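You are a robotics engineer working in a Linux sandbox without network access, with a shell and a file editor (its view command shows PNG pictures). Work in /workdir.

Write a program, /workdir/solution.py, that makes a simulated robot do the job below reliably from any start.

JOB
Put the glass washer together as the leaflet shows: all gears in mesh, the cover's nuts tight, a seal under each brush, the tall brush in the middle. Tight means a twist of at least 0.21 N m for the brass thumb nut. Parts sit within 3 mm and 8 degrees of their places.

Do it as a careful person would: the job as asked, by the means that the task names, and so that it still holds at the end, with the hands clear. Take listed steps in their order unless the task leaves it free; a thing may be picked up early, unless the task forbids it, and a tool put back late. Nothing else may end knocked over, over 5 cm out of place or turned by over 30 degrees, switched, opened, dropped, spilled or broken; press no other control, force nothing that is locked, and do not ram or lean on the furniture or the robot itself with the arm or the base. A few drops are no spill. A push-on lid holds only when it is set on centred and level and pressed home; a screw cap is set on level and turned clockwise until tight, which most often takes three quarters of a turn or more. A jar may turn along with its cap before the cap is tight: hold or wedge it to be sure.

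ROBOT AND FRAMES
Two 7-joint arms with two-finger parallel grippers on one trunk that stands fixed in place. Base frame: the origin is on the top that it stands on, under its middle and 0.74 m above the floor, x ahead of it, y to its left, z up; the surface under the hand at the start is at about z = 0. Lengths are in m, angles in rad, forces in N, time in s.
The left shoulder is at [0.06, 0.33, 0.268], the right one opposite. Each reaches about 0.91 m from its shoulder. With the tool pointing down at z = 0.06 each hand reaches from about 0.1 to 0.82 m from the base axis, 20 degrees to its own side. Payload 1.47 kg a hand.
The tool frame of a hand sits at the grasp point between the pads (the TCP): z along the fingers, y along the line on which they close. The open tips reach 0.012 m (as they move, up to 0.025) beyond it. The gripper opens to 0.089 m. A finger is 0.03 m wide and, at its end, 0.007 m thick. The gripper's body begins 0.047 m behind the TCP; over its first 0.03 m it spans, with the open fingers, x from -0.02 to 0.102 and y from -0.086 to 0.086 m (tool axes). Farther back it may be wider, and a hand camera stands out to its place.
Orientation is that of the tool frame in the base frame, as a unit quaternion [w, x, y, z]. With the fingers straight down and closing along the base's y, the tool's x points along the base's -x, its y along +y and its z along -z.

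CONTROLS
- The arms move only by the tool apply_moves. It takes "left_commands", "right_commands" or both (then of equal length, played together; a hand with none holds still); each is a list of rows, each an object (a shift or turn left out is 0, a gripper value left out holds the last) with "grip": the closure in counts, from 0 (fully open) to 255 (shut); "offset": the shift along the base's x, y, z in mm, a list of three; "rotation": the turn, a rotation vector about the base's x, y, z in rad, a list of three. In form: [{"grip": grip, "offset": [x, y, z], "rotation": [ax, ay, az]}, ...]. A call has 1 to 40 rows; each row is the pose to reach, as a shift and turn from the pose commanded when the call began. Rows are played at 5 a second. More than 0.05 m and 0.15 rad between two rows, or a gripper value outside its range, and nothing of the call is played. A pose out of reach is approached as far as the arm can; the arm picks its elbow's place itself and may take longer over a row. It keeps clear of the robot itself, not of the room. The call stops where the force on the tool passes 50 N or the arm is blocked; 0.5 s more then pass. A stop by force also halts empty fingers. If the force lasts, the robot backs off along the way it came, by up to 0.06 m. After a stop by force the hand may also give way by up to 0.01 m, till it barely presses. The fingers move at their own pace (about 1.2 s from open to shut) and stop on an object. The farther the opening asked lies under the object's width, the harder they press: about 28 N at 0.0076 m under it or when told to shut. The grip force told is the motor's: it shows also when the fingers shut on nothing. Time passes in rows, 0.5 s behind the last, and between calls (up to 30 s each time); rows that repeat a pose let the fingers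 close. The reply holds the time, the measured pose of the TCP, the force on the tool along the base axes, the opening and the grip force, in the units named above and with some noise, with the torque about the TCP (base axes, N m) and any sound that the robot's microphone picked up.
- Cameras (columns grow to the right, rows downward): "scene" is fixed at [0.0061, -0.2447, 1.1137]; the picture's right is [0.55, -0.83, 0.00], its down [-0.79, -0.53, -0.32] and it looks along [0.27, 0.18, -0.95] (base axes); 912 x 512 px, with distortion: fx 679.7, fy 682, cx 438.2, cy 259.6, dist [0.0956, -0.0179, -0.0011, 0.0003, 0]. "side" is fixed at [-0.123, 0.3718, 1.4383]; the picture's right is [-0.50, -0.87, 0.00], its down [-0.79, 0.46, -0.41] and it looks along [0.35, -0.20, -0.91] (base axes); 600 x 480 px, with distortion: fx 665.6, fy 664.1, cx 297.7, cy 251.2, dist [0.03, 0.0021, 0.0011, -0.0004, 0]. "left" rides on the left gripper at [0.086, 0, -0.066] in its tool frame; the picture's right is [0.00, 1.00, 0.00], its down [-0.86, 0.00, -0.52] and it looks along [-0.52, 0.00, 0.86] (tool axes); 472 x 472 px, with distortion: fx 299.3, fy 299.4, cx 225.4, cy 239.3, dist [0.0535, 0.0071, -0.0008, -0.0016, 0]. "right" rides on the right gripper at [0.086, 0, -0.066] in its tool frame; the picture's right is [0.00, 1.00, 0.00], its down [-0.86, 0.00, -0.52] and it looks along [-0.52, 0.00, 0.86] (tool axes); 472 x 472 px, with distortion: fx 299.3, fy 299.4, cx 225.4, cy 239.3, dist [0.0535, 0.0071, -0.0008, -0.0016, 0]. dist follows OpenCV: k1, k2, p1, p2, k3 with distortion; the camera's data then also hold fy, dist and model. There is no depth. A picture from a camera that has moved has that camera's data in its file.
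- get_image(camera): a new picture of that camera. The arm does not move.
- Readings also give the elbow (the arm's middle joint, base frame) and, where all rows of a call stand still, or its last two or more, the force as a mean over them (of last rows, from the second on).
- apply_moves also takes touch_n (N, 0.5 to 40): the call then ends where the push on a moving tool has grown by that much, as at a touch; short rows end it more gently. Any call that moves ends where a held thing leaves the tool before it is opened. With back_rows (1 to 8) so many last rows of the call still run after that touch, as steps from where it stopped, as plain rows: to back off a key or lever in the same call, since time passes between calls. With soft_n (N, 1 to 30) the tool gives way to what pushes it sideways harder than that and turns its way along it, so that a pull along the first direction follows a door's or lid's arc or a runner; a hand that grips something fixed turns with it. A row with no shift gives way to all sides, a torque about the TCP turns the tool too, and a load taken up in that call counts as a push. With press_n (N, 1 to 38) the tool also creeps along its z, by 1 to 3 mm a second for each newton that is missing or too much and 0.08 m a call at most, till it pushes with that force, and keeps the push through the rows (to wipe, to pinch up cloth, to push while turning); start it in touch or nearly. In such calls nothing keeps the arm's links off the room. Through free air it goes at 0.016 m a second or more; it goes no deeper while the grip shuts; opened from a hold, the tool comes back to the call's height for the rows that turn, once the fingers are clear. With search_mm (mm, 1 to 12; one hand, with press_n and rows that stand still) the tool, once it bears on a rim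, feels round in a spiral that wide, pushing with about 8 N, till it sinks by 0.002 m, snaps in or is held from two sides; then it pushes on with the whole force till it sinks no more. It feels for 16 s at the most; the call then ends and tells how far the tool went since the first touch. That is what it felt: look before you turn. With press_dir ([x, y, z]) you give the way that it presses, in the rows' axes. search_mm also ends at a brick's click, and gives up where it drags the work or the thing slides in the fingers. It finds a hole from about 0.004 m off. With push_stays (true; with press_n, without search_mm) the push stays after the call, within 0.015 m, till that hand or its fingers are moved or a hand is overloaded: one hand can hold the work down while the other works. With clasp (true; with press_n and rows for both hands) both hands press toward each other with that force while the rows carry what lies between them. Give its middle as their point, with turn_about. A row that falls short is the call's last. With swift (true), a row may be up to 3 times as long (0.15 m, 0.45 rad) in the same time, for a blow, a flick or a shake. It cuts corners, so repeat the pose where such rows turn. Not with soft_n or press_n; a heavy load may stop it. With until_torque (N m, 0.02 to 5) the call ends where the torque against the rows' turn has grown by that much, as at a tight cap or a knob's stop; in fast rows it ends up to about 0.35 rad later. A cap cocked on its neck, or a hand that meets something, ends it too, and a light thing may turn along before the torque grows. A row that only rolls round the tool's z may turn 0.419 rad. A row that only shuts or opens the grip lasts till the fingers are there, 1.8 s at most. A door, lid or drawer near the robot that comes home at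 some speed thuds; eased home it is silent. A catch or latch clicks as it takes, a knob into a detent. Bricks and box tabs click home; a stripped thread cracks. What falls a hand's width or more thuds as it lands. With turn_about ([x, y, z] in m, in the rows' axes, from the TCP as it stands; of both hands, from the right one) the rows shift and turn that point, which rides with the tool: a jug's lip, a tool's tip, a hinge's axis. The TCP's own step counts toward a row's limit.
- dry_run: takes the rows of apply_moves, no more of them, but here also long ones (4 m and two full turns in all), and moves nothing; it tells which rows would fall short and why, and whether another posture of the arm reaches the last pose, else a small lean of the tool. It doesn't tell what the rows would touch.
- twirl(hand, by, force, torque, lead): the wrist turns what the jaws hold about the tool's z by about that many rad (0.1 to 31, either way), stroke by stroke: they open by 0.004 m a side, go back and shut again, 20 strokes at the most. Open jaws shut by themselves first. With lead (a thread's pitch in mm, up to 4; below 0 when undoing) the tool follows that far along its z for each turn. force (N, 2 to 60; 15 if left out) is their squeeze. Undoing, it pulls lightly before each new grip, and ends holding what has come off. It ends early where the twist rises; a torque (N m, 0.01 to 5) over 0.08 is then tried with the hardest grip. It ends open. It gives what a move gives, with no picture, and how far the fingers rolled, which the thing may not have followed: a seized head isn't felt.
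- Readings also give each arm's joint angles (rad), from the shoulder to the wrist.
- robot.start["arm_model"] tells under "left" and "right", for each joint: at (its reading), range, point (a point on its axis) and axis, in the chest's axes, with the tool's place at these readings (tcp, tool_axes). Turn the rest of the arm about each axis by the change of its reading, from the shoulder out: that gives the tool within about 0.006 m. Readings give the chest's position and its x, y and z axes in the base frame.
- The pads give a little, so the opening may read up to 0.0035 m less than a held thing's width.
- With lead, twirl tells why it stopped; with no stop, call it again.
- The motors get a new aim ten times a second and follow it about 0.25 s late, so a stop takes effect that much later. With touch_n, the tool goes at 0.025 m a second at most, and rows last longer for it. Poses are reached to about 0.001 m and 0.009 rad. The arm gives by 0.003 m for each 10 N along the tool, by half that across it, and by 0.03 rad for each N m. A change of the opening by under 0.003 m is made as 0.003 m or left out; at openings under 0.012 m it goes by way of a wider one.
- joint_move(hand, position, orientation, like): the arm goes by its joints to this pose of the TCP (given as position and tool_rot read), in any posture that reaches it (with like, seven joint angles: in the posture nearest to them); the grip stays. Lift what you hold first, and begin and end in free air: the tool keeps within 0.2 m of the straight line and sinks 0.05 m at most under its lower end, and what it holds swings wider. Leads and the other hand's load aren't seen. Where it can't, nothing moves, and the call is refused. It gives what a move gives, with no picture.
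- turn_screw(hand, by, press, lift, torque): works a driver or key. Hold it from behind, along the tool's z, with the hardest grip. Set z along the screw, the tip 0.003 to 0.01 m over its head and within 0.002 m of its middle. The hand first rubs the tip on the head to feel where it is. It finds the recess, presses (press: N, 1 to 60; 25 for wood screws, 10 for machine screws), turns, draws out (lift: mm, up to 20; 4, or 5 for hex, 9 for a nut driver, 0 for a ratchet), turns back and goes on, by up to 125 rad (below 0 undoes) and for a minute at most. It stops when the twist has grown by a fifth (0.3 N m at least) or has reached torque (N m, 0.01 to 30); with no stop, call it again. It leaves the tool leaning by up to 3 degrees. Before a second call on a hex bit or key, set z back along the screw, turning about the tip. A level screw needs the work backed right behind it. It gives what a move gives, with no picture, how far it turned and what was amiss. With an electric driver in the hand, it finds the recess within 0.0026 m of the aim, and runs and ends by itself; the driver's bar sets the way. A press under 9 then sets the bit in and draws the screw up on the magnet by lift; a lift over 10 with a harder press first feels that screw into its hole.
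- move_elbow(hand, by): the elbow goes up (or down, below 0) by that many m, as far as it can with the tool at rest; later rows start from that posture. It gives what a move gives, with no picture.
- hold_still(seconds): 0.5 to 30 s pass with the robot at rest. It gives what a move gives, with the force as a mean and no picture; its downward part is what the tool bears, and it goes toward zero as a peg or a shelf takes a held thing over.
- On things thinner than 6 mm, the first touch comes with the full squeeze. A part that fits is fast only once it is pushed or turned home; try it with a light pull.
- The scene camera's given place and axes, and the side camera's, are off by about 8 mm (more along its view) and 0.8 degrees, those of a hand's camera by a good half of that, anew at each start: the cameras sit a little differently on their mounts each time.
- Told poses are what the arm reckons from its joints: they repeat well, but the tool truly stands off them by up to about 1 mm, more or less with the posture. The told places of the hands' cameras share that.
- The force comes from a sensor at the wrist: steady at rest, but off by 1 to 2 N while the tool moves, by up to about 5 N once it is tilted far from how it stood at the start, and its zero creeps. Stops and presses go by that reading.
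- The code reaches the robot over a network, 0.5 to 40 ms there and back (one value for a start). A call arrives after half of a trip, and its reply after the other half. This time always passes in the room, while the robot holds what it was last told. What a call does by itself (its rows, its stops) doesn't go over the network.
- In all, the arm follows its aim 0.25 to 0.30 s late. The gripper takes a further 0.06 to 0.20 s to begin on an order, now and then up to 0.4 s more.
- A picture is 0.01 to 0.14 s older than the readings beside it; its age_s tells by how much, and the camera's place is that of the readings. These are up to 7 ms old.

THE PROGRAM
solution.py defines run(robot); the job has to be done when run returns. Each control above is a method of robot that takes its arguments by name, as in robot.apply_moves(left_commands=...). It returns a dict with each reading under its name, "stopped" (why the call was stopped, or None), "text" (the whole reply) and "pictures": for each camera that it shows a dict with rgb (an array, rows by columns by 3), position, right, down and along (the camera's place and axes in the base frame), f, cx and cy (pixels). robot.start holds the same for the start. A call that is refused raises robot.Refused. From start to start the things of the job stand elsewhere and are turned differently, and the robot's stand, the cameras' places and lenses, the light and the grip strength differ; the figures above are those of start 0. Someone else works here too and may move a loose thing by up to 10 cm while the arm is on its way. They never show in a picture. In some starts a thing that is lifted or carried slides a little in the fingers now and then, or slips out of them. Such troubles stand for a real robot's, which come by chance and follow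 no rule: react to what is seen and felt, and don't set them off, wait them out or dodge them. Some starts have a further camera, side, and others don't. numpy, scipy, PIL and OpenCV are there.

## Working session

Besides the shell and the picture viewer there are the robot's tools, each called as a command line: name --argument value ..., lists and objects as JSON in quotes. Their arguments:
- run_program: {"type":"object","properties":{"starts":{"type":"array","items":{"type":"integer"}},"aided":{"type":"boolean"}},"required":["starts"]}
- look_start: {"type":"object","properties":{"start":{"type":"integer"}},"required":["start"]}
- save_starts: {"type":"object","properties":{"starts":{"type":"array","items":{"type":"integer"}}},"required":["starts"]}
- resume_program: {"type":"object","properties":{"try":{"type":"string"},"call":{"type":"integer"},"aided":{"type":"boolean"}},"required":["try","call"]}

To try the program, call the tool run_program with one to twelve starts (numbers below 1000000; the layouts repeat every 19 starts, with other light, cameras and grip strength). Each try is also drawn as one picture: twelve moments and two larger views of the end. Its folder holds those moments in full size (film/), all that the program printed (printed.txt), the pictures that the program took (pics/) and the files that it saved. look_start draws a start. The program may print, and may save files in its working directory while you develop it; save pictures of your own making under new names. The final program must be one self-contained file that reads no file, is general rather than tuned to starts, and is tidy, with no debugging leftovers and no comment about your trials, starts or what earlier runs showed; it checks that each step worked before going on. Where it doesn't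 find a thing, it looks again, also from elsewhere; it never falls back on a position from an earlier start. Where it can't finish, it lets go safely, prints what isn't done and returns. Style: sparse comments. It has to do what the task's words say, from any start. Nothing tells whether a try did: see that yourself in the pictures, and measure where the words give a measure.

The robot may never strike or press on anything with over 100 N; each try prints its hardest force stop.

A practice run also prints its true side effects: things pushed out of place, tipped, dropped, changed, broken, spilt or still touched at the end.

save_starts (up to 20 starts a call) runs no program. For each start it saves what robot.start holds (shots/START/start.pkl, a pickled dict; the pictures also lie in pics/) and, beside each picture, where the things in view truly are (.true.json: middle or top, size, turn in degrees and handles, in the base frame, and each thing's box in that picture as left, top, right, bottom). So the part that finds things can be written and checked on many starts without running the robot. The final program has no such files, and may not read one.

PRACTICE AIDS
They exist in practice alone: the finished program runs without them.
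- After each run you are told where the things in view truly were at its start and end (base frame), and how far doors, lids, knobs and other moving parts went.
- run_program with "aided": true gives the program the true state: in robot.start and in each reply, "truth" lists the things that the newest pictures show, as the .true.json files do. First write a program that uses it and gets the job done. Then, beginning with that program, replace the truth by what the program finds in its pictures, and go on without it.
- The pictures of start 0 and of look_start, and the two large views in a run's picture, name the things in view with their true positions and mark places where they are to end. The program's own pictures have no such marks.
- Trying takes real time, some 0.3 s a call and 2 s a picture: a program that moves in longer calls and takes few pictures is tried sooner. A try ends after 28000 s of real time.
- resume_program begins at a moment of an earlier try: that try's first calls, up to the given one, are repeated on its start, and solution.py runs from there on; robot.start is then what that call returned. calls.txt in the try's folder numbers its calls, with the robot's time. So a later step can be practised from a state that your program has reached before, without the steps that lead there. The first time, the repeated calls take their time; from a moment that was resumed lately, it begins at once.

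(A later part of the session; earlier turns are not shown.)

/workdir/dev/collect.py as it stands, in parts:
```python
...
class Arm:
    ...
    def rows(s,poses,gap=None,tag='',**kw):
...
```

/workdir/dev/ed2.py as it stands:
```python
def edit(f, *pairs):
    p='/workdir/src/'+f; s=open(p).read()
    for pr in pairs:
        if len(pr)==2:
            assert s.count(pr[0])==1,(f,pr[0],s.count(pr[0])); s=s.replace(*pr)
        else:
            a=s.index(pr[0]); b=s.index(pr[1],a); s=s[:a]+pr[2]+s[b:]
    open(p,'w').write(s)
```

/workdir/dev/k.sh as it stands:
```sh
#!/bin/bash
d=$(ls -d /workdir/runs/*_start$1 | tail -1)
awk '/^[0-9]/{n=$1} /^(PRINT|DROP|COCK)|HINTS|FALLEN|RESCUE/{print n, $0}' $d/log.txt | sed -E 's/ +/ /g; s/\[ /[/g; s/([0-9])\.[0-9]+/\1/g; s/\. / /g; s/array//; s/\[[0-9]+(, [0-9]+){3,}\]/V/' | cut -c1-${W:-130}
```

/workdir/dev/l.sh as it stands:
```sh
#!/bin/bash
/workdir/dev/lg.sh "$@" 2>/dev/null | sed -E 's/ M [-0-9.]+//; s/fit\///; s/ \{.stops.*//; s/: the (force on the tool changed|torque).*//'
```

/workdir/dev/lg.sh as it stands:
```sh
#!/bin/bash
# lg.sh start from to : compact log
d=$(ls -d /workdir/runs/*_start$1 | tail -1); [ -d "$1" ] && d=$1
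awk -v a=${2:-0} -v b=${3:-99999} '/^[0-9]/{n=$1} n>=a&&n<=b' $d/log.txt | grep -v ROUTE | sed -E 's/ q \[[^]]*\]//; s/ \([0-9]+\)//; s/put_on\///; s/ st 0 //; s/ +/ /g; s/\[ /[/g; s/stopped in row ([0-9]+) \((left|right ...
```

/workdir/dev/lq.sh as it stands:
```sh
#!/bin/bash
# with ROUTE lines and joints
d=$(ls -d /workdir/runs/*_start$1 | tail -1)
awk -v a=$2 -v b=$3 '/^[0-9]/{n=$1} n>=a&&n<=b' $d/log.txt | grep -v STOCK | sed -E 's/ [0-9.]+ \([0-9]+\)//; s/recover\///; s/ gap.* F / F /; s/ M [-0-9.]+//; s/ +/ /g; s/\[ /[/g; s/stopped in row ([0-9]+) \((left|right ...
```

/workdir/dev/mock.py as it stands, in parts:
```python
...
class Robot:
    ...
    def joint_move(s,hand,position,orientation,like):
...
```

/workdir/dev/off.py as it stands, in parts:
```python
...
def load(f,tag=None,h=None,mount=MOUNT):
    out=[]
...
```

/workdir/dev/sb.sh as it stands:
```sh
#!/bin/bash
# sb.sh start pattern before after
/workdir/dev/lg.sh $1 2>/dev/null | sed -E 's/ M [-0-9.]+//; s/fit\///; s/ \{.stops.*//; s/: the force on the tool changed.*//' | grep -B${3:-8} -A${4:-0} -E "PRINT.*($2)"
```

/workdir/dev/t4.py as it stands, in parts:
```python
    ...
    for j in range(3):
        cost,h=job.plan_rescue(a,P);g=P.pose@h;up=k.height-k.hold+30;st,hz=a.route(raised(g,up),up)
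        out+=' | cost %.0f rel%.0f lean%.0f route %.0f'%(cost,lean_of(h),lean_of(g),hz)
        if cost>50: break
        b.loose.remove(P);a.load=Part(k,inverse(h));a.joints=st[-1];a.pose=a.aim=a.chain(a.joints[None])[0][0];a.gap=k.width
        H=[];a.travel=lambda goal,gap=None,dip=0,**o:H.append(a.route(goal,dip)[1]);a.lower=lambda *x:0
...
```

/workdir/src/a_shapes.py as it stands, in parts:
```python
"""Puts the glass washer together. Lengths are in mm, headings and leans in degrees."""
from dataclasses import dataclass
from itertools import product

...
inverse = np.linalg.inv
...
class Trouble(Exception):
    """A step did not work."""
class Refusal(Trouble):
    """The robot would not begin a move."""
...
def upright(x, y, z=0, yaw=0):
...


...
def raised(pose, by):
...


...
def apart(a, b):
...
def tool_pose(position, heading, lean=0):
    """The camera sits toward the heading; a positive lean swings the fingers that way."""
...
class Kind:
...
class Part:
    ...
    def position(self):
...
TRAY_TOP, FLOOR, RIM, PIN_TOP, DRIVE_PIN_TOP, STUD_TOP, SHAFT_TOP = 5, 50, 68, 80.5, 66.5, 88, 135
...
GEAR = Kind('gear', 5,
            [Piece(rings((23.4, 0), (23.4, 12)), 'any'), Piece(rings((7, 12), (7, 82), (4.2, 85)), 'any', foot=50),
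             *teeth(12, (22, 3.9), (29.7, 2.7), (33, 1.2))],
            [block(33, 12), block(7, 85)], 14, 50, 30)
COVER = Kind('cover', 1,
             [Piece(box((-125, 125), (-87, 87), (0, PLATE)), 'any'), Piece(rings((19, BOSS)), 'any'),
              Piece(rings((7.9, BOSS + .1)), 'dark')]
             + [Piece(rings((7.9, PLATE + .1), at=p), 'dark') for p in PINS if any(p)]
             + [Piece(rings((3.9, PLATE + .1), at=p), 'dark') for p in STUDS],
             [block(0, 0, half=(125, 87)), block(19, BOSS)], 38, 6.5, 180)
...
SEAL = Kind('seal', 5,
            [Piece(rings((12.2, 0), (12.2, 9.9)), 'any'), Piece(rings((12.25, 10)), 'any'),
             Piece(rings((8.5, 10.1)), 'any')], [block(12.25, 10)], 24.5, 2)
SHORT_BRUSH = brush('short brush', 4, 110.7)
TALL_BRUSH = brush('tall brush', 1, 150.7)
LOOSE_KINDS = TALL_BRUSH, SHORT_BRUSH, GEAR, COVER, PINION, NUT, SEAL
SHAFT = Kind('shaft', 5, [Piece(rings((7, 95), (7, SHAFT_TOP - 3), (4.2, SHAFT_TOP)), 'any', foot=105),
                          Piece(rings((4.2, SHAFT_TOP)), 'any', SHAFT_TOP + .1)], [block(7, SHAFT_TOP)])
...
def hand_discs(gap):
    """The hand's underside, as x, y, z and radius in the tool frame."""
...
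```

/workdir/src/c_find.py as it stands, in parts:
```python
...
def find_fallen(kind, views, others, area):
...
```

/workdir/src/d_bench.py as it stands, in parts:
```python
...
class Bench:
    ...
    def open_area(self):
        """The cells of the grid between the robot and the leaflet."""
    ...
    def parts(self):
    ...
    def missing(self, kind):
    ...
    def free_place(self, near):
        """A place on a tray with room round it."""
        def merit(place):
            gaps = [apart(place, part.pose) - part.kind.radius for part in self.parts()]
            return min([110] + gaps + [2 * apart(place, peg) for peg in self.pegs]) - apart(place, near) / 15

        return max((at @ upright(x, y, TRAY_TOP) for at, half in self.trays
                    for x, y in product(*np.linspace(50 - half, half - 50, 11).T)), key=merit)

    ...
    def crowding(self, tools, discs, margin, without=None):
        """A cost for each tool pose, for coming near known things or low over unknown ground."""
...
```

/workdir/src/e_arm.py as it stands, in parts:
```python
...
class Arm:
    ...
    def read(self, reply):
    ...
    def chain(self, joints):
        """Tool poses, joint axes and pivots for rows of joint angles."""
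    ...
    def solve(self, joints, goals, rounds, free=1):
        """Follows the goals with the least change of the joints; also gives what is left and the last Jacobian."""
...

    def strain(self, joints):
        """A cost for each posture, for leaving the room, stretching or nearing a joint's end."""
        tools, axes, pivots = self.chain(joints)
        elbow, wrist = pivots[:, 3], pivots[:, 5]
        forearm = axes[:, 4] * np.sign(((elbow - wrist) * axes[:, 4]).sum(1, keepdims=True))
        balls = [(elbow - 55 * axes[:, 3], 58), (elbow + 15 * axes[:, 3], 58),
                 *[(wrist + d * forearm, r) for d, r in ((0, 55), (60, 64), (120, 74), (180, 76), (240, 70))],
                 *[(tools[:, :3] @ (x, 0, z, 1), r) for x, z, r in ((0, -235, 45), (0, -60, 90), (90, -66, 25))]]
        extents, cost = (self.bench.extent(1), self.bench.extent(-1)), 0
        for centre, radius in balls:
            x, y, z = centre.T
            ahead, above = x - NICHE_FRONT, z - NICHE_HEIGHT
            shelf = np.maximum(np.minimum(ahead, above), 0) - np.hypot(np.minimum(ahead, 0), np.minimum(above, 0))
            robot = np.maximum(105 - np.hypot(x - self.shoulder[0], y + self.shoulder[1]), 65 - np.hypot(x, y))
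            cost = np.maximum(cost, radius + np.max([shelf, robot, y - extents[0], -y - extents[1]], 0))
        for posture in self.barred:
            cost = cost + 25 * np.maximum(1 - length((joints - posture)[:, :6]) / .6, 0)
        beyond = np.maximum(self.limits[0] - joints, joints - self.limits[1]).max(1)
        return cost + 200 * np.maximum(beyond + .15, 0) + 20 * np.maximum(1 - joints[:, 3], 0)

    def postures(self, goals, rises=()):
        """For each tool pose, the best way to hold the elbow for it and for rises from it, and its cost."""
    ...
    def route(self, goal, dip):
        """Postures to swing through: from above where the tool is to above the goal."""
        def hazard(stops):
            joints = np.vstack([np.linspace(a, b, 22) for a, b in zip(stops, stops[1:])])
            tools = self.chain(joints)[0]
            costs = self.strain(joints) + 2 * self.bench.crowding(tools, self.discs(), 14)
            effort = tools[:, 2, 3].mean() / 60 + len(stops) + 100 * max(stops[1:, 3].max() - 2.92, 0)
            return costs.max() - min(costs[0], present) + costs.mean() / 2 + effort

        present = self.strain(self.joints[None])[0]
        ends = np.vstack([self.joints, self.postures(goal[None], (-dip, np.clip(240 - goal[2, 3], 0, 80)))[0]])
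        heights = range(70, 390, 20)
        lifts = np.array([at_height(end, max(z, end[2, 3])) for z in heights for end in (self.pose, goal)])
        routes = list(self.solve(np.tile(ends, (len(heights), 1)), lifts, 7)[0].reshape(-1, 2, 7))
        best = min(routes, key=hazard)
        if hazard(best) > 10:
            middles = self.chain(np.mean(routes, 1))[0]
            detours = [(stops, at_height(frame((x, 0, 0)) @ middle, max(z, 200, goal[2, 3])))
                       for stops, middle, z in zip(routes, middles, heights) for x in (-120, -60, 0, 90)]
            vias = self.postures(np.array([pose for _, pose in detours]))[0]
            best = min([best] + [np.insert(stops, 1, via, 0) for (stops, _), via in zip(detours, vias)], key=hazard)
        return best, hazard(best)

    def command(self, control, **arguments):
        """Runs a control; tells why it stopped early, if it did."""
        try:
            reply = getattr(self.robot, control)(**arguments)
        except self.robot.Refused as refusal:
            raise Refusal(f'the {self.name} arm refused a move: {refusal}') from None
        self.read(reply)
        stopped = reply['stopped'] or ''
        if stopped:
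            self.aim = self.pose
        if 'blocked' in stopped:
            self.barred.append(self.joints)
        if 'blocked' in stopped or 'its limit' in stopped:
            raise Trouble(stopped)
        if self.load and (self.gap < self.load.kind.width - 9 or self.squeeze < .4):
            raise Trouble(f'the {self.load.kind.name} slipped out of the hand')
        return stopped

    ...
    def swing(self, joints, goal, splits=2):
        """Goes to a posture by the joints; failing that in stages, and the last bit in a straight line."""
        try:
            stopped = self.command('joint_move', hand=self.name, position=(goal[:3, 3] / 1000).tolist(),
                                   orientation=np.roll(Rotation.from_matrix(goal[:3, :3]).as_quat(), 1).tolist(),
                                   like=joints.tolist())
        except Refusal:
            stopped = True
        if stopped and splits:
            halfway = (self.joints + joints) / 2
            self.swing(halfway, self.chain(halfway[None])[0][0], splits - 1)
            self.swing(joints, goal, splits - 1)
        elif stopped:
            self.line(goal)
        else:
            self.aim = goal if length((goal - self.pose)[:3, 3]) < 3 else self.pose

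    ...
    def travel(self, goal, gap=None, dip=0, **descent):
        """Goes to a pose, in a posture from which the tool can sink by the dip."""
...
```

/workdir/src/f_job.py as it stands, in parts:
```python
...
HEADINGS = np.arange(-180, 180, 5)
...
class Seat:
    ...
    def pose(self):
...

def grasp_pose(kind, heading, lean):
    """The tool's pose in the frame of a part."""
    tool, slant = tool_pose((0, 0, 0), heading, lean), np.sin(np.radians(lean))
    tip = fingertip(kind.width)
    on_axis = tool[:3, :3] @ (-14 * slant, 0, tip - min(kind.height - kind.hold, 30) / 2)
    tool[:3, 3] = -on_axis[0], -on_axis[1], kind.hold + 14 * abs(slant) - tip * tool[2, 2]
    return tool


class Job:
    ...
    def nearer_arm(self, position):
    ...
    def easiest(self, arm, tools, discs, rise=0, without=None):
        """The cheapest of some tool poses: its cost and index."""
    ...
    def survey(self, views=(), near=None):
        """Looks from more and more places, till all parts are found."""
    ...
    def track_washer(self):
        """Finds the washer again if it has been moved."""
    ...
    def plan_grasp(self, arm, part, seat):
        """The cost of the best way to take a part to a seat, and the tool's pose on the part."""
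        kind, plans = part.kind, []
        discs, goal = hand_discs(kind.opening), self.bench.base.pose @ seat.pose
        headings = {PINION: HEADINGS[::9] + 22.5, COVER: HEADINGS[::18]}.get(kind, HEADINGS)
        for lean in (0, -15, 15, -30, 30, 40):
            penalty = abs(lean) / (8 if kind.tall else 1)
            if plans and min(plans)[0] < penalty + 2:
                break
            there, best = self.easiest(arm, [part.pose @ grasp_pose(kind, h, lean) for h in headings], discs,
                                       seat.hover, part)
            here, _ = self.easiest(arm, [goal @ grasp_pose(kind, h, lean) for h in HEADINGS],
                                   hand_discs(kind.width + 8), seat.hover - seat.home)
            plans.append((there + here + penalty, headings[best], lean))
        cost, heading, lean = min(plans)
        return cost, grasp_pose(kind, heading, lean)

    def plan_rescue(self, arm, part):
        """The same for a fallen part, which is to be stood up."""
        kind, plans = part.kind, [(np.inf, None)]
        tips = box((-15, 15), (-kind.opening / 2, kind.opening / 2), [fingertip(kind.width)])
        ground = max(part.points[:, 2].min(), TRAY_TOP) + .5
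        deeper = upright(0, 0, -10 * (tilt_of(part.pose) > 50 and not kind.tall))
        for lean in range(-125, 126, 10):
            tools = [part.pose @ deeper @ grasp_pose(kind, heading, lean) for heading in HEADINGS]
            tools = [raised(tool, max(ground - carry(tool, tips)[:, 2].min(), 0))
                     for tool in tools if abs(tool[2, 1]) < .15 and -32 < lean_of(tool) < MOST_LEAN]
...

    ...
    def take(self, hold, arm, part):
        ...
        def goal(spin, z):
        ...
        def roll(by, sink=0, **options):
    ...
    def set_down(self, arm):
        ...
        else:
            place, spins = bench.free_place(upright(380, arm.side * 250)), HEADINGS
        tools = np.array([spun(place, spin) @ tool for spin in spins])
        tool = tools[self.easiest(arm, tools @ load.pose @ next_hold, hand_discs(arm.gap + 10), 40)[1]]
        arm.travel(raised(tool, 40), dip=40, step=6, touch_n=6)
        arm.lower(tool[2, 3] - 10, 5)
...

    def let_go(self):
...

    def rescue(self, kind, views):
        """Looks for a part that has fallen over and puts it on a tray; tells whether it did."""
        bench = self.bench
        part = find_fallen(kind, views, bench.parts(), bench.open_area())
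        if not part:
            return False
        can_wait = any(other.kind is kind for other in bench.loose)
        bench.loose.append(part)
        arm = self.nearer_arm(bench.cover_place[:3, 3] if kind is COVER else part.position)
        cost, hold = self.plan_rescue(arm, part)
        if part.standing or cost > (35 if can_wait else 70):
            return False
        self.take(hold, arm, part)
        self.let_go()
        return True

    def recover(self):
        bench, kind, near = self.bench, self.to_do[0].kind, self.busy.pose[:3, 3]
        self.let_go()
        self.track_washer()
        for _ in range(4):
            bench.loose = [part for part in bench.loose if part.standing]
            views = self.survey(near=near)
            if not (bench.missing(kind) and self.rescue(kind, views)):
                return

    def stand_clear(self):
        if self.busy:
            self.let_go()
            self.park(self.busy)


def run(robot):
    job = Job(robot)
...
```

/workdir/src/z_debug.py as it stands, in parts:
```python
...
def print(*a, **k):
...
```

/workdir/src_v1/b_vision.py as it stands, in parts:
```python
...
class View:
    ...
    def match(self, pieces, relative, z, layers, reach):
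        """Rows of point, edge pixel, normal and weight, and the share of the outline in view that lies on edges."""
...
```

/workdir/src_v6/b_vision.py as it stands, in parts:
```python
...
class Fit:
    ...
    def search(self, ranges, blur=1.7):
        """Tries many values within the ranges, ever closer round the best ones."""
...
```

```bash
cd /workdir/dev && export OMP_NUM_THREADS=1 OPENBLAS_NUM_THREADS=1; cat > jumps.py <<'E'
import re
class R: pass
r=R();r.start=pickle.load(open('/workdir/shots/0/start.pkl','rb'));job=Job(r);A={a.name[0]:a for a in job.arms}
print(A['r'].limits)
tot=0;ALL=[]
for d in sorted(sum((glob.glob(f'/workdir/runs/{p}_*') for p in sys.argv[1].split()),[])):
    last={};rows={'l':[],'r':[]}
    kinds={}
    for l in open(d+'/calls.txt'):
        w=l.split()
        if w and w[0].isdigit(): kinds[int(w[0])]=w[3]
    for l in open(d+'/log.txt'):
        m=re.match(r'(\d+) \S+ \S+ (\w) (\S*) \[(.*?)\] h(\S+) .* q \[(.*?)\]',l)
        if not m: continue
        q=np.array(m[6].split(),float);h=m[2]
        if h in last and kinds.get(int(m[1]))=='apply_moves': rows[h].append((int(m[1]),m[3],m[4],m[5],last[h],q))
        last[h]=q
    for h,rw in rows.items():
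        if not rw: continue
        a=A[h];Q0=np.array([x[4] for x in rw]);Q1=np.array([x[5] for x in rw]);Q0[:,6]=Q1[:,6]
        P=a.solve(Q0,a.chain(Q1)[0],12)[0];e=abs(P-Q1)[:,:6].max(1);tot+=len(rw)
        for x,ee,p in zip(rw,e,P):
            ALL.append(np.r_[ee,p])
            if ee>.14: print(d[-12:].replace('start',''),x[0],h,x[1][-22:],np.array(x[2].split(),float).astype(int),x[3],'%.2f'%ee,'pred',p[:6].round(2),'got',x[5][:4])
ALL=np.array(ALL);ok=ALL[ALL[:,0]<.14];print(tot,'ok range',ok[:,1:7].min(0),ok[:,1:7].max(0))
np.save('/tmp/all.npy',ALL)
E
./py '021 022 024 025 026' < jumps.py | sed -E 's/ +/ /g; s/\[ /[/g' > /tmp/j.txt; wc -l /tmp/j.txt; head -2 /tmp/j.txt; tail -n +3 /tmp/j.txt | cut -c1-165 | tail -42
```

```text
1457 /tmp/j.txt
[[-3.05 -2.02 -3.05 -0.05 -3.05 -1.66 -3.05]
 [3.05 2.06 3.05 3.16 3.05 3.11 3.05]]
s/026_7 253 r ighten/screw_down/roll [492 49 108] 179.7/0.1 0.37 pred [1.12 0.53 -0.47 1.74 0.3 0.94] got [0.81 0.48 -0.1 1.75]
s/026_7 255 r ighten/screw_down/roll [491 49 108] 49.2/0.1 0.37 pred [0.84 0.48 -0.13 1.76 0.07 0.91] got [1.15 0.53 -0.5 1.75]
s/026_7 257 r ighten/screw_down/roll [491 50 108] 179.4/0.1 0.36 pred [1.12 0.53 -0.47 1.74 0.29 0.94] got [0.81 0.48 -0.11 1.75]
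s/026_7 259 r ighten/screw_down/roll [491 49 108] 49.2/0.3 0.34 pred [0.84 0.48 -0.13 1.76 0.08 0.9 ] got [1.13 0.52 -0.47 1.75]
s/026_7 261 r ighten/screw_down/roll [492 50 108] 179.4/0.1 0.37 pred [1.1 0.52 -0.45 1.74 0.26 0.94] got [0.79 0.48 -0.08 1.75]
s/026_7 263 r ighten/screw_down/roll [491 49 108] 49.0/-0.1 0.39 pred [0.81 0.48 -0.11 1.76 0.06 0.91] got [1.14 0.53 -0.5 1.75]
s/026_7 265 r ighten/screw_down/roll [492 49 107] 179.4/-0.2 0.36 pred [1.12 0.53 -0.46 1.75 0.27 0.93] got [0.81 0.48 -0.1 1.76]
s/026_7 267 r ighten/screw_down/roll [491 49 107] 49.2/-0.1 0.37 pred [0.83 0.48 -0.13 1.76 0.07 0.91] got [1.14 0.53 -0.5 1.75]
s/026_7 269 r ighten/screw_down/roll [492 50 107] 179.7/-0.1 0.38 pred [1.12 0.53 -0.46 1.74 0.28 0.93] got [0.79 0.48 -0.08 1.75]
s/026_7 271 r ighten/screw_down/roll [491 49 107] 49.2/-0.1 0.38 pred [0.81 0.48 -0.1 1.76 0.07 0.91] got [1.13 0.53 -0.48 1.75]
s/026_7 273 r ighten/screw_down/roll [492 50 106] 179.5/0.1 0.40 pred [1.1 0.52 -0.45 1.74 0.28 0.94] got [0.76 0.48 -0.05 1.75]
s/026_7 275 r ighten/screw_down/roll [492 49 106] 49.3/0.3 0.38 pred [0.79 0.48 -0.08 1.76 0.04 0.9 ] got [1.12 0.53 -0.46 1.75]
s/026_7 277 r ighten/screw_down/roll [491 50 105] 179.2/-0.2 0.36 pred [1.1 0.52 -0.43 1.75 0.26 0.92] got [0.79 0.48 -0.07 1.76]
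s/026_7 279 r ighten/screw_down/roll [492 49 105] 49.3/-0.1 0.39 pred [0.81 0.49 -0.1 1.76 0.06 0.91] got [1.14 0.54 -0.49 1.75]
s/026_7 281 r ighten/screw_down/roll [492 50 105] 179.5/-0.1 0.37 pred [1.11 0.52 -0.45 1.75 0.27 0.92] got [0.79 0.48 -0.08 1.76]
s/026_7 283 r ighten/screw_down/roll [492 49 105] 49.2/-0.2 0.37 pred [0.81 0.48 -0.11 1.76 0.06 0.91] got [1.13 0.53 -0.48 1.75]
s/026_7 285 r ighten/screw_down/roll [491 50 105] 179.5/0.1 0.37 pred [1.11 0.52 -0.45 1.75 0.28 0.92] got [0.79 0.48 -0.08 1.76]
s/026_7 287 r ighten/screw_down/roll [491 49 105] 49.2/0.1 0.37 pred [0.82 0.48 -0.11 1.76 0.06 0.9 ] got [1.13 0.53 -0.48 1.75]
s/026_7 289 r ighten/screw_down/roll [491 50 104] 179.5/0.0 0.37 pred [1.1 0.52 -0.45 1.74 0.28 0.92] got [0.79 0.48 -0.08 1.75]
s/026_7 291 r ighten/screw_down/roll [491 49 104] 49.0/-0.0 0.37 pred [0.81 0.48 -0.11 1.76 0.07 0.9 ] got [1.13 0.53 -0.48 1.75]
s/026_7 293 r ighten/screw_down/roll [492 50 104] 179.4/-0.2 0.39 pred [1.12 0.52 -0.45 1.75 0.27 0.92] got [0.78 0.48 -0.06 1.76]
s/026_7 295 r ighten/screw_down/roll [491 49 104] 49.5/0.0 0.37 pred [0.8 0.48 -0.09 1.76 0.06 0.9 ] got [1.12 0.53 -0.46 1.75]
s/026_7 297 r ighten/screw_down/roll [491 50 104] 179.5/-0.3 0.39 pred [1.09 0.52 -0.44 1.75 0.26 0.91] got [0.76 0.48 -0.05 1.76]
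s/026_7 299 r ighten/screw_down/roll [491 49 103] 49.2/-0.1 0.38 pred [0.78 0.48 -0.08 1.76 0.04 0.9 ] got [1.11 0.53 -0.46 1.75]
s/026_7 301 r ighten/screw_down/roll [492 50 103] 179.4/0.2 0.36 pred [1.09 0.53 -0.42 1.74 0.27 0.92] got [0.78 0.49 -0.06 1.75]
s/026_7 303 r ighten/screw_down/roll [491 49 103] 49.4/0.2 0.39 pred [0.8 0.48 -0.09 1.77 0.06 0.89] got [1.13 0.53 -0.48 1.76]
s/026_7 305 r ighten/screw_down/roll [492 50 103] 179.8/-0.2 0.40 pred [1.11 0.52 -0.45 1.75 0.28 0.91] got [0.77 0.48 -0.05 1.76]
s/026_7 307 r ighten/screw_down/roll [491 49 102] 49.5/-0.3 0.39 pred [0.8 0.49 -0.09 1.76 0.05 0.9 ] got [1.13 0.54 -0.48 1.75]
s/026_7 309 r ighten/screw_down/roll [491 50 103] 179.8/0.0 0.41 pred [1.11 0.52 -0.45 1.75 0.28 0.93] got [0.76 0.48 -0.04 1.76]
s/026_7 311 r ighten/screw_down/roll [492 49 102] 49.2/0.3 0.38 pred [0.79 0.49 -0.07 1.77 0.04 0.89] got [1.11 0.53 -0.45 1.76]
s/026_7 313 r ighten/screw_down/roll [492 49 102] 179.4/-0.2 0.36 pred [1.08 0.52 -0.42 1.75 0.25 0.91] got [0.77 0.48 -0.06 1.76]
s/026_7 315 r ighten/screw_down/roll [491 49 102] 49.3/-0.2 0.39 pred [0.8 0.49 -0.09 1.76 0.05 0.9 ] got [1.13 0.54 -0.48 1.75]
s/026_7 317 r ighten/screw_down/roll [492 50 101] 179.5/0.1 0.40 pred [1.11 0.53 -0.44 1.75 0.28 0.93] got [0.76 0.49 -0.04 1.76]
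s/026_8 269 r let_go/set_down/travel [292 -274 75] 123.2/-4.9 0.21 pred [-0.44 -0.83 0.98 3. 0.81 0.85] got [-0.28 -0.71 0.78 3.02]
s/026_8 270 r /let_go/set_down/lower [291 -274 36] 123.2/-4.9 0.20 pred [-0.33 -0.47 0.86 3.05 0.61 0.47] got [-0.19 -0.42 0.66 3.07]
s/026_9 594 r let_go/set_down/travel [283 -256 70] -29.3/-0.0 0.21 pred [-0.41 -0.77 0.93 3. 0.83 0.86] got [-0.23 -0.66 0.72 3.02]
s/026_9 631 r let_go/set_down/travel [283 -256 69] -29.3/-0.1 0.21 pred [-0.42 -0.76 0.93 2.99 0.82 0.86] got [-0.24 -0.65 0.72 3.01]
s/026_9 644 r t_on/fetch/take/travel [283 -256 71] -29.0/0.0 0.22 pred [-0.42 -0.77 0.94 3. 0.83 0.87] got [-0.24 -0.66 0.72 3.02]
s/026_9 668 r let_go/set_down/travel [283 -256 69] -28.9/-0.3 0.21 pred [-0.41 -0.76 0.93 2.99 0.82 0.85] got [-0.24 -0.65 0.72 3.01]
s/026_9 681 r t_on/fetch/take/travel [284 -256 71] -29.1/-0.2 0.21 pred [-0.42 -0.77 0.93 2.99 0.83 0.87] got [-0.24 -0.66 0.72 3.01]
s/026_9 705 r let_go/set_down/travel [283 -256 70] -29.0/-0.1 0.22 pred [-0.42 -0.76 0.94 3. 0.83 0.86] got [-0.24 -0.65 0.72 3.02]
23220 ok range [-1.92 -1.6 -1.52 0.33 -2.51 -1.01] [1.87 1.18 2.87 3.12 2.85 2.27]
```

```bash
cd /workdir/dev && grep -v "roll" /tmp/j.txt | tail -n +3 | head -n -1 > /tmp/j2.txt; wc -l < /tmp/j2.txt; python - <<'E'
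import re,numpy as np
L=[(float(re.search(r'(\S+) pred',l)[1]),l.strip()[2:]) for l in open('/tmp/j2.txt')]
for e,l in sorted(L,reverse=True)[:16]: print(l[:160])
R=[(float(re.search(r'(\S+) pred',l)[1]),l.strip()[2:]) for l in open('/tmp/j.txt') if 'roll' in l]
print(max(R))
E
grep -h "hardest press" /workdir/runs/02[1-4]_*/log.txt | wc -l
```

```text
77
025_2 59 r t/put_on/insert/travel [419 -212 190] 58.6/43.6 1.56 pred [0.71 -0.6 -0.62 2.83 0.7 0.43] got [1.17 -1.13 -1.31 2.81]
25_18 758 l let_go/set_down/travel [430 385 162] 174.0/-55.0 1.51 pred [1.08 -1.01 -1.17 3.09 0.77 -0.77] got [-0.31 -0.5 0.18 2.9 ]
21_70 192 r it/put_on/insert/lower [148 99 181] 99.2/0.0 1.21 pred [-0.45 0.18 1.86 2.23 -0.21 0.98] got [-1.66 0.05 3.03 2.23]
025_8 215 r t/put_on/insert/travel [194 62 199] 83.6/32.3 0.78 pred [0.93 -0.45 0.35 2.74 0.76 0.34] got [1.53 -0.46 -0.35 2.79]
025_2 589 r let_go/set_down/travel [441 269 222] 39.2/4.8 0.64 pred [1. 1.27 0.06 0.08 -0.03 1.7 ] got [0.99 0.92 0.02 0.72]
26_14 299 r let_go/set_down/travel [215 -220 329] 89.0/10.5 0.63 pred [-0.4 -1.22 0.32 2.5 0.51 1.86] got [0.23 -1.11 0.08 2.54]
26_14 304 r let_go/set_down/travel [213 -217 368] 89.4/9.7 0.62 pred [-0.38 -1.15 0.3 2.36 0.46 1.91] got [0.24 -1.05 0.08 2.4 ]
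26_14 296 r let_go/set_down/travel [220 -227 189] 86.6/10.8 0.62 pred [-0.36 -1.45 0.53 2.94 0.71 1.64] got [0.26 -1.26 0.1 3. ]
26_14 307 r let_go/set_down/travel [214 -219 189] 89.4/9.8 0.60 pred [-0.36 -1.45 0.56 2.92 0.73 1.68] got [0.24 -1.24 0.17 2.98]
26_14 301 r let_go/set_down/travel [217 -225 188] 87.9/9.7 0.60 pred [-0.37 -1.44 0.55 2.92 0.71 1.66] got [0.23 -1.24 0.15 2.98]
025_7 450 l t/put_on/insert/travel [376 259 265] -83.9/19.1 0.50 pred [0.12 -0.59 -0.1 2.51 0.29 1.18] got [0.62 -0.69 -0.51 2.52]
025_7 638 l t/put_on/insert/travel [340 250 274] -75.8/4.8 0.46 pred [-0.11 -0.72 0.25 2.51 0.25 1.31] got [0.35 -0.7 -0.1 2.52]
21_86 55 r t_on/fetch/take/travel [279 -326 74] -24.2/-0.2 0.42 pred [-0.74 -0.97 1. 3.02 0.94 1.03] got [-0.4 -0.73 0.58 3.07]
026_5 1053 r t_on/fetch/take/travel [289 -337 71] -53.1/-0.3 0.40 pred [-0.85 -0.9 1.03 3. 0.95 0.98] got [-0.51 -0.66 0.63 3.04]
4_115 133 r ut_on/fetch/take/lower [228 -191 79] 5.7/0.1 0.39 pred [-0.13 -1.08 1.05 3.01 1. 1.14] got [0.21 -0.79 0.66 3.06]
22_96 133 r ut_on/fetch/take/lower [228 -191 80] 5.8/0.1 0.39 pred [-0.13 -1.08 1.05 3.01 0.99 1.15] got [0.21 -0.79 0.66 3.06]
(0.86, '22_81 251 r ighten/screw_down/roll [180 -96 104] -154.7/0.1 0.86 pred [0.71 -0.57 0.44 2.91 0.33 0.79] got [1.46 -0.57 -0.42 2.91]')
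0
```

```bash
cd /workdir/dev && export OMP_NUM_THREADS=1 OPENBLAS_NUM_THREADS=1; W=170 ./lq.sh 14 176 181 | grep -v ROUTE; grep -E "^75[6-8] " ../runs/025_start18/log.txt | sed -E 's/ [0-9.]+ \([0-9]+\)//; s/ gap.* q / q /; s/ +/ /g' | cut -c1-150; ./py <<'E'
class R: pass
r=R();r.start=pickle.load(open('/workdir/shots/14/start.pkl','rb'));job=Job(r);l,a=job.arms
for z in (95,55):
    print(a.postures(tool_pose((213,-217,z),90,12)[None],(-40,80)))
q=np.array([[-0.48,-1.52,0.59,2.92,0.8,1.78,-1.89]])
for z in range(180,40,-25):
    q,m,_=a.solve(q,tool_pose((213,-217,z),90,12)[None],6);print(z,q,m,a.strain(q),a.chain(q)[2][0,3])
print('start 4')
for q in ([0.33,0.44,0.06,1.51,0.19,1.74,-2.79],[0.38,0.35,-0.02,1.69,0.24,1.62,-2.74],[0.39,0.33,-0.04,1.73,0.23,1.59,-2.68],[0.41,0.31,-0.05,1.78,0.22,1.56,-2.62]):
    q=np.array([q]);print(a.strain(q),a.chain(q)[2][0,[3,5]].ravel())
E
```

```text
176 r fit/put_on/fetch/take/lower [189.5 -141.3 80.4] h30.0/-0.1 F [-0.5 -0.2 -0.1] q [0.37 -0.78 0.78 3.02 0.7 0.87 -0.04] st 1 
177 r fit/put_on/fetch/take/lift/grip [189.4 -141.4 80.3] h30.0/-0.1 F [-0.6 -0.4 0. ] q [0.37 -0.78 0.78 3.02 0.7 0.87 -0.04] st 1 
178 r fit/put_on/fetch/take/lift/rise [189.5 -141.6 150.3] h30.0/-0.1 F [-0.2 -0.4 -0.7] q [0.36 -0.98 0.61 2.9 0.55 1.18 -0.02] st 0 
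179 r fit/put_on/insert/travel [292.6 145.5 185. ] h58.4/-0.3 F [-0.4 -0.4 -0.4] q [1.08 0.24 0.04 1.87 -0.02 1.04 0.11] st 0 
180 r fit/put_on/insert [292.7 145.5 185. ] h58.4/-0.3 F [-0.3 -0.3 -0.4] q [1.08 0.24 0.04 1.87 -0.02 1.04 0.11] st 0 
 HELD 181 gear [0.13 -0.11 -0.1 ] [-0. 2. -5.] share 0.92
 MEASURE 181 base slack 1.5 [292.76 146.47 0. ] moved [-0.38 -0.36] -0.17 share 0.89
756 l recover/rescue/let_go/set_down/travel [464.6 252.5 340.1] h142.4/-65.9 q [ 0.54 -0.83 -0.34 2.79 1.24 0.18 1.44] st 0 
757 l recover/rescue/let_go/set_down/travel [428.9 385.3 248.7] h174.2/-54.9 q [ 0.1 -0.81 -0.1 2.99 1.24 0.02 1.81] st 0 
758 l recover/rescue/let_go/set_down/travel [430. 385.3 162.3] h174.0/-55.0 q [-0.31 -0.5 0.18 2.9 2.28 0.34 0.76] st 0 
(array([[-0.42, -1.71,  1.04,  3.13,  1.23,  1.8 , -1.95]]), array([42.29]))
(array([[-0.23, -1.42,  1.18,  3.2 ,  1.39,  1.46, -1.89]]), array([43.67]))
180 [[-0.47 -1.53  0.61  2.95  0.82  1.76 -1.89]] [0.] [0.] [-186.26 -171.71  321.8 ]
155 [[-0.43 -1.56  0.69  3.01  0.9   1.73 -1.89]] [0.] [0.42] [-192.16 -178.13  312.14]
130 [[-0.38 -1.57  0.79  3.07  0.99  1.69 -1.89]] [0.] [12.68] [-198.19 -186.71  305.45]
105 [[-0.33 -1.56  0.9   3.13  1.1   1.63 -1.88]] [0.] [23.63] [-203.91 -197.01  303.6 ]
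80 [[-0.28 -1.52  1.04  3.17  1.24  1.57 -1.88]] [0.] [32.54] [-208.05 -207.23  308.94]
55 [[-0.24 -1.45  1.2   3.2   1.4   1.49 -1.89]] [0.] [38.24] [-208.21 -213.19  322.99]
start 4
[7.96] [ 221.89 -271.32  510.82  543.02 -139.97  456.34]
[11.08] [ 199.47 -275.53  525.29  518.29 -155.73  439.61]
[11.52] [ 194.5  -277.09  528.24  512.95 -161.36  435.84]
[10.57] [ 188.8  -276.98  531.09  503.46 -159.38  428.61]
```

```bash
cd /workdir && W=100 dev/k.sh 9 | grep -v None | head -14; W=140 dev/l.sh 9 | grep -E "rescue/(take/lower|take/lift/grip|let_go/set_down/lower)|travel.*STOP" | sed 's/recover\/rescue\///' | cut -d' ' -f1,4- | cut -c1-110 | head -16; W=140 dev/sb.sh 5 'nut does not' 6 0 | head -7 | cut -c1-130; for s in 1 3 4 7 18; do echo -n "$s: "; awk '/^COCK/{c=1;n=0} c&&/push_home\/rise/{if($0~/gap 1[5-8]/){printf "%d ",n;c=0}else n++} END{print ""}' runs/026_start$s/log.txt; done
```

```text
98 DROP gear 0 [264 -31 218]
99 PRINT 2 X gear
230 PRINT 5 no gear stands ready
295 FALLEN gear [282 -22 34.] share 74 [245 -19 21] 110 -177 
295 RESCUE PLAN right 67 (-95, 15, 1)
368 FALLEN gear [252 -282 46.] share 76 [251 -249 25] 110 89 
368 RESCUE PLAN right 9 (-55, 55, -93)
396 DROP gear 0 [306 -170 197 ]
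397 PRINT 5 X gear
439 DROP cover 0 [405 346 162]
440 PRINT 6 X cover
501 FALLEN cover [390 326 58.] share 97 [389 324 53] 18 69 
501 RESCUE PLAN left 0 (-5, -21, 46)
527 PRINT 6 the cover slipped out of the hand
300 take/lower [223.8 -19.1 34.9] h0.4/15.0 gap 34.8 g 0.7 F [0.8 -0.9 1.6] 
301 take/lift/grip [223.7 -20. 35.1] h0.1/15.0 gap 17.9 g 28.0 F [0.1 -2. 2.7] 
306 let_go/set_down/lower [256.3 -230.6 52.8] h-83.9/15.1 gap 14.0 g 27.7 F [0.6 1.1 0.1]STOP11: the force on
374 take/lower [252.9 -217.8 33.6] h-92.7/54.9 gap 33.5 g 0.1 F [0.4 1.2 0.2] 
375 take/lift/grip [252.8 -217.9 33.5] h-92.6/55.0 gap 14.0 g 28.8 F [0.4 1. 0.5] 
379 let_go/set_down/lower [297.4 -244.9 74. ] h40.8/-54.9 gap 14.0 g 28.1 F [0.5 0.9 0. ]STOP16: the force on 
507 take/lower [391.7 330.3 74.4] h45.7/-21.0 gap 46.8 g 0.0 F [-0.5 0.1 -0.1] 
508 take/lift/grip [391.7 330.3 74.4] h45.7/-21.0 gap 37.6 g 27.7 F [-0.6 0.4 0.3] 
513 let_go/set_down/lower [414.2 418.1 37.6] h65.4/-5.1 gap 37.6 g 27.7 F [0.1 0.1 -2.7]STOP16: the force on t
 HELD 765 nut [-1.88 -0.07 1.83] [0. -4. -0.] share 0.74
 HELD 765 nut [0.73 0.02 7.98] [0. -64. -0.] share 0.48
 MEASURE 765 cover slack 1.5 [280.9 -69.87 68. ] moved [0.75 -0.93] 0.01 share 0.89
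766 1452.2 r insert/settle [180.3 -95.8 123.9] h75.2/-0.1 gap 26.0 g 27.7 F [0. 0. 0.3] 
767 1454.3 r insert/lower [180.5 -95.5 101.5] h75.2/-0.1 gap 26.0 g 28.3 F [0.5 0. 0.3] 
768 1455.9 r insert/rise [180.4 -96.2 143.5] h75.2/-0.4 gap 26.0 g 27.4 F [0.4 0.2 -0.3] 
PRINT 7 the nut does not go on
1: 1 1 1 0 
3: 0 2 2 1 
4: 0 0 0 0 
7: 0 5 0 0 
18: 0 0 2 0 
```

```bash
cd /workdir/dev && export OMP_NUM_THREADS=1 OPENBLAS_NUM_THREADS=1; python - <<'E'
from ed2 import *
edit('a_shapes.py',('from dataclasses import dataclass\n','from contextlib import suppress\nfrom dataclasses import dataclass, replace\n'),
("SHAFT = Kind(","""BY_THE_BULK = {GEAR: replace(GEAR, width=63, hold=-8),  # other ways to hold them when they lie
               SHORT_BRUSH: replace(SHORT_BRUSH, width=50, hold=35), TALL_BRUSH: replace(TALL_BRUSH, width=50, hold=55)}
SHAFT = Kind("""))
edit('d_bench.py',('''        """A place on a tray with room round it."""''','''        """A place on a tray with room round it, not too close to a shoulder."""'''),
('''            return min([110] + gaps + [2 * apart(place, peg) for peg in self.pegs]) - apart(place, near) / 15
''','''            cramped = max(260 - apart(place, upright(60, 330 * np.sign(place[1, 3]))), 0) / 3
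            return min([110] + gaps + [2 * apart(place, peg) for peg in self.pegs]) - apart(place, near) / 15 - cramped
'''))
edit('e_arm.py',
('''            cost = np.maximum(cost, radius + np.max([shelf, robot, y - extents[0], -y - extents[1]], 0))
''','''            room = np.max([shelf, y - extents[0], -y - extents[1]], 0)
            cost = np.maximum(cost, np.maximum(2.5 * (radius + room), radius + robot))
'''),
('''            return costs.max() - min(costs[0], present) + costs.mean() / 2 + effort
''','''            return costs.max() - min(costs[0], present) + costs.mean() / 2 + effort
'''),
('''        ends = np.vstack([self.joints, self.postures(goal[None], (-dip, np.clip(240 - goal[2, 3], 0, 80)))[0]])
''','''        posture, awkward = self.postures(goal[None], (-dip, np.clip(240 - goal[2, 3], 0, 80)))
        if self.margin(self.solve(posture, raised(goal, -dip)[None], 4)[0])[0] < .02 or awkward[0] > 70:
            raise Trouble(f'the {self.name} arm cannot reach there')
        ends = np.vstack([self.joints, posture])
'''),
('''        beyond = np.maximum(self.limits[0] - joints, joints - self.limits[1]).max(1)
        return cost + 200 * np.maximum(beyond + .15, 0) + 20''','''        return cost + 200 * np.maximum(.15 - self.margin(joints), 0) + 20'''),
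('''    def strain(''','''    def margin(self, joints):
        return np.minimum(joints - self.limits[0], self.limits[1] - joints).min(1)

    def strain('''),
('    def command(','        if self.load and (self.gap','''    def joint_order(self, joints, pose):
        return {'hand': self.name, 'position': (pose[:3, 3] / 1000).tolist(), 'like': joints.tolist(),
                'orientation': np.roll(Rotation.from_matrix(pose[:3, :3]).as_quat(), 1).tolist()}

    def command(self, control, **arguments):
        """Runs a control; tells why it stopped early, if it did. A blocked arm goes back."""
        way_back = self.joint_order(self.joints, self.pose)
        try:
            reply = getattr(self.robot, control)(**arguments)
        except self.robot.Refused as refusal:
            raise Refusal(f'the {self.name} arm refused a move: {refusal}') from None
        self.read(reply)
        stopped = reply['stopped'] or ''
        if 'blocked' in stopped:
            self.barred.append(self.joints)
            with suppress(self.robot.Refused):
                self.read(self.robot.joint_move(**way_back))
        if stopped:
            self.aim = self.pose
        if 'blocked' in stopped or 'its limit' in stopped:
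            raise Trouble(stopped)
'''),
("            stopped = self.command('joint_move', hand","        except Refusal:","            stopped = self.command('joint_move', **self.joint_order(joints, goal))\n"))
edit('f_job.py',
('def grasp_pose(kind, heading, lean):','def grasp_pose(kind, heading, lean, aside=0):'),
('(-14 * slant, 0, tip','(aside - 14 * slant, 0, tip'),
('        for lean in (0, -15, 15, -30, 30, 40):','    def plan_rescue','''        ways = [(0, 0), (-15, 0), (15, 0), (-30, 0), (30, 0), (40, 0)]
        if kind is SEAL and part.position[2] > RIM:
            ways[1:1] = (0, -7), (0, 7)
        for lean, aside in ways:
            penalty = abs(lean) / (8 if kind.tall else 1) + abs(aside)
            if plans and min(plans)[0] < penalty + 2:
                break
            there, best = self.easiest(arm, [part.pose @ grasp_pose(kind, h, lean, aside) for h in headings], discs,
                                       seat.hover, part)
            here, _ = self.easiest(arm, [goal @ grasp_pose(kind, h, lean) for h in HEADINGS],
                                   hand_discs(kind.width + 8), seat.hover - seat.home)
            plans.append((there + here + penalty, headings[best], lean, aside))
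        cost, *way = min(plans)
        return cost, grasp_pose(kind, *way)

'''),
('        tool = tools[self.easiest(arm, tools @ load','        arm.travel(raised(tool, 40)','''        costs = [bench.crowding(poses, discs, 14) + arm.postures(poses, [100])[1]
                 for poses, discs in ((tools, arm.discs()), (tools @ load.pose @ next_hold, hand_discs(arm.gap + 10)))]
        tool = tools[sum(costs).argmin()]
'''),
('arm.side * 250)), HEADINGS\n','arm.side * 250)), HEADINGS[::2]\n'),
('    def rescue(','    def stand_clear','''    def rescue(self, kind, views):
        """Looks for a part that has fallen over and puts it on a tray; gives where, if it did."""
        bench, plans = self.bench, []
        part = find_fallen(kind, views, bench.parts(), bench.open_area())
        can_wait = any(other.kind is kind for other in bench.loose)
        if part:
            bench.loose.append(part)
        if not part or part.standing:
            return None
        arm = self.nearer_arm(bench.cover_place[:3, 3] if kind is COVER else part.position)
        for penalty, form in ((0, kind), (15, BY_THE_BULK.get(kind, kind))):
            part.kind = form
            cost, hold = self.plan_rescue(arm, part)
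            plans.append((cost + penalty, hold, form))
        cost, hold, part.kind = min(plans, key=lambda plan: plan[0])
        if cost > (45 if can_wait else 80):
            return None
        self.take(hold, arm, part)
        self.let_go()
        return bench.loose.pop().position

    def recover(self):
        bench, kind, near = self.bench, self.to_do[0].kind, self.busy.pose[:3, 3]
        self.let_go()
        self.track_washer()
        for _ in range(4):
            bench.loose = [part for part in bench.loose if part.standing and part.kind in LOOSE_KINDS]
            views = self.survey(near=near)
            near = self.rescue(kind, views) if bench.missing(kind) else None
            if near is None:
                return

'''))
s=open('t4.py').read()
s=s.replace("cost,h=job.plan_rescue(a,P);g=","""pl=[]
        for pen,f in ((0,k),(15,BY_THE_BULK[k])):
            P.kind=f;c_,h_=job.plan_rescue(a,P);pl.append((c_+pen,h_,f))
        cost,h,P.kind=min(pl,key=lambda p:p[0]);out+=' B'*(P.kind is not k)
        g=""").replace("up=k.height-k.hold+30","up=k.height-P.kind.hold+30").replace("Part(k,inverse(h))","Part(P.kind,inverse(h))").replace("cost>50","cost>80").replace("a.gap=k.width","a.gap=P.kind.width")
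open('t4.py','w').write(s)
E
(./py < t4.py > /tmp/o1 2>&1; python mock.py 0 1 2 3 4 5 6 7 > /tmp/m1b 2>&1 &) & python mock.py 8 9 10 11 12 13 14 15 16 17 18 > /tmp/m2b 2>&1; sleep 25; cat /tmp/o1; cat /tmp/m1b /tmp/m2b | sed -E 's/, array\(\[[^]]*\]\)\)/)/; s/array//; s/st130..-130 //g; s/ +/ /g' | cut -c1-210
```

```text
3 short brush (520, 82, 25) az9 base[322. 127.] | cost 33 rel95 lean6 route 37 ->(434,313) 100 | cost 8 rel-45 lean44 route 124 ->(435,368) 7
3 short brush (337, 252, 27) az-159 base[321. 127.] | cost 159 rel-95 lean-1 route 5
3 tall brush (402, -127, 25) az132 base[322. 127.] | cost 12 rel-55 lean31 route 5 ->(336,-142) 5
7 short brush (256, 194, 31) az-98 base[389.  51.] B | cost 46 rel-115 lean-11 route 5 ->(443,271) 5 | cost 9 rel-55 lean49 route 5 ->(410,312) 5
7 tall brush (314, -168, 29) az119 base[389.  51.] | cost 27 rel-85 lean2 route 5 ->(303,-127) 4 | cost 9 rel-55 lean32 route 4 ->(305,-200) 5
18 short brush (456, 421, 30) az-64 base[359. 131.] | cost 29 rel-105 lean-14 route 5 ->(467,342) 5 | cost 7 rel-35 lean56 route 4 ->(435,384) 5
0 gear (288, -136, 22) az-99 base[280.  54.] B | cost 45 rel75 lean-30 route 5 ->(310,-417) 4 | cost 20 rel-55 lean50 route 5 ->(301,-383) 5
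0 gear (261, -45, 40) az-95 base[280.  54.] B | cost 51 rel-125 lean38 route 6 ->(282,-210) 6 | cost 32 rel-115 lean50 route 6 ->(281,-212) 5 | cost 36 rel-115 lean50 route 5 ->(284,-212) 22
5 gear (259, -216, 24) az-83 base[280. -69.] | cost 53 rel125 lean23 route 5 ->(274,-510) 5 | cost 11 rel-55 lean47 route 5 ->(282,-473) 5
9 gear (324, -150, 23) az26 base[274. 153.] B | cost 48 rel115 lean6 route 5 ->(244,-247) 5 B | cost 39 rel-55 lean54 route 5 ->(238,-276) 6
2 gear (305, 6, 77) az77 base[273.  15.] B | cost 43 rel105 lean4 route 6 ->(319,-266) 5 | cost 18 rel-55 lean46 route 5 ->(293,-244) 4
4 short brush (313, -58, 97) az117 base[308.   3.] B | cost 63 rel125 lean35 route 6 ->(262,-225) 6 B | cost 23 rel-45 lean45 route 5 ->(295,-268) 4
17 gear (248, -263, 24) az-8 base[283.   9.] B | cost 45 rel-85 lean24 route 5 ->(287,-411) 4 | cost 10 rel-55 lean54 route 5 ->(310,-386) 5
0 18s [501. 525.] 663 610 (19, 'r', '-', ([ 430., -305., 215.])) rSE(388,-402)h53/15:19 !21v
1 20s [629. 561.] 649 603 (63, 'r', '-', ([ 376., -269., 215.])) rNU(469,-288)h-120/0:10 rSE(387,-158)h-179/0:15 rSE(408,-377)h60/15:18 !17v
2 20s [482. 567.] 622 603 (47, 'r', '-', ([ 394., -243., 215.])) st80..-130 rNU(477,-300)h-50/0:9 rSE(412,-387)h58/15:18 !16v
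3 23s [512. 494.] 746 503 (1, 'r', 'tall brush', ([ 416., -108., 373.])) rNU(522,-194)h-50/0:9 rSE(460,-281)h59/15:18 rTA(528,-266)h30/40:18 !15v
4 20s [486. 557.] 593 663 (1, 'r', 'cover', ([ 379., -108., 212.])) rSE(336,-456)h54/15:19 !16v
5 19s [501. 602.] 530 702 (4, 'r', 'tall brush', ([ 418., -101., 380.])) rNU(501,-381)h-120/0:10 rSE(416,-253)h-173/0:18 rSE(442,-471)h61/15:19 rTA(510,-452)h0/40:11
6 21s [545. 490.] 783 490 (27, 'l', '-', ([330., 245., 215.])) rNU(466,-169)h-125/0:13 rSE(397,-252)h55/15:22
Setback: the right arm has no clear way
Traceback (most recent call last):
 File "/workdir/dev/mock.py", line 58, in <module>
 try: job.run();job.stand_clear()
 ~~~~~~~^^
 File "/workdir/src/f_job.py", line 64, in run
 self.persist(self.fit, self.to_do[0])
 ~~~~~~~~~~~~^^^^^^^^^^^^^^^^^^^^^^^^^
 File "/workdir/src/f_job.py", line 71, in persist
 self.recover()
 ~~~~~~~~~~~~^^
 File "/workdir/src/f_job.py", line 549, in recover
 views = self.survey(near=near)
 File "/workdir/src/f_job.py", line 197, in survey
 self.take_stock(views[-3:])
 ~~~~~~~~~~~~~~~^^^^^^^^^^^^
 File "/workdir/src/f_job.py", line 174, in take_stock
 _, share, shown = sighting(part, views[-1:], [views[-1].layers(others)], others, 4)
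 ^^^^^^^^^^^^^^^^
AttributeError: 'V' object has no attribute 'layers'
8 18s [483. 556.] 643 613 (50, 'r', '-', ([ 345., -187., 215.])) rSE(425,-395)h58/15:18 !18v
9 17s [564. 499.] 734 495 (9, 'r', 'tall brush', ([331., -84., 361.])) rNU(466,-204)h-125/0:12 st10..-130 rSE(397,-288)h60/15:20 !18v
10 19s [538. 548.] 686 551 (5, 'r', 'nut', ([147., 30., 189.])) rPI(279,-326)h-23/0:18 st90..-130 rSE(348,-344)h58/15:25 !18v
11 20s [483. 558.] 690 599 (19, 'r', '-', ([ 430., -365., 215.])) rNU(464,-305)h-125/0:9 rSE(392,-169)h-178/0:11 rSE(397,-389)h56/15:19 !20v
12 20s [512. 504.] 731 505 (9, 'r', 'tall brush', ([ 339., -124., 355.])) rSE(382,-298)h59/15:23 !19v
13 21s [576. 509.] 751 507 (12, 'l', 'short brush', ([237., 464., 313.])) rPI(272,-279)h-20/0:16 rNU(408,-207)h-50/0:10 rSE(342,-293)h57/15:28 !21v !17v !21v
14 20s [542. 482.] 793 490 (0, '') rNU(419,-168)h-55/0:11 rSE(350,-31)h-60/15:19 rSE(349,-251)h54/15:29 !25
15 22s [528. 592.] 640 601 (50, 'r', '-', ([ 386., -254., 215.])) rPI(290,-371)h71/0:17 rNU(425,-296)h65/-15:23 !23v st70..-130 rSE(360,-383)h63/15:20 !21v
16 20s [497. 548.] 534 706 (62, 'r', '-', ([ 330., -266., 215.])) rNU(469,-418)h-55/0:10 rSE(399,-501)h54/15:18 !18v
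17 20s [482. 562.] 638 606 (71, 'r', '-', ([ 370., -278., 215.])) rNU(469,-318)h-55/0:10 rSE(399,-401)h54/15:19 !15v
18 20s [482. 497.] 790 503 (3, 'r', 'cover', ([441., -51., 221.])) rNU(492,-205)h-125/0:10 rSE(426,-290)h57/15:19 !14v
```

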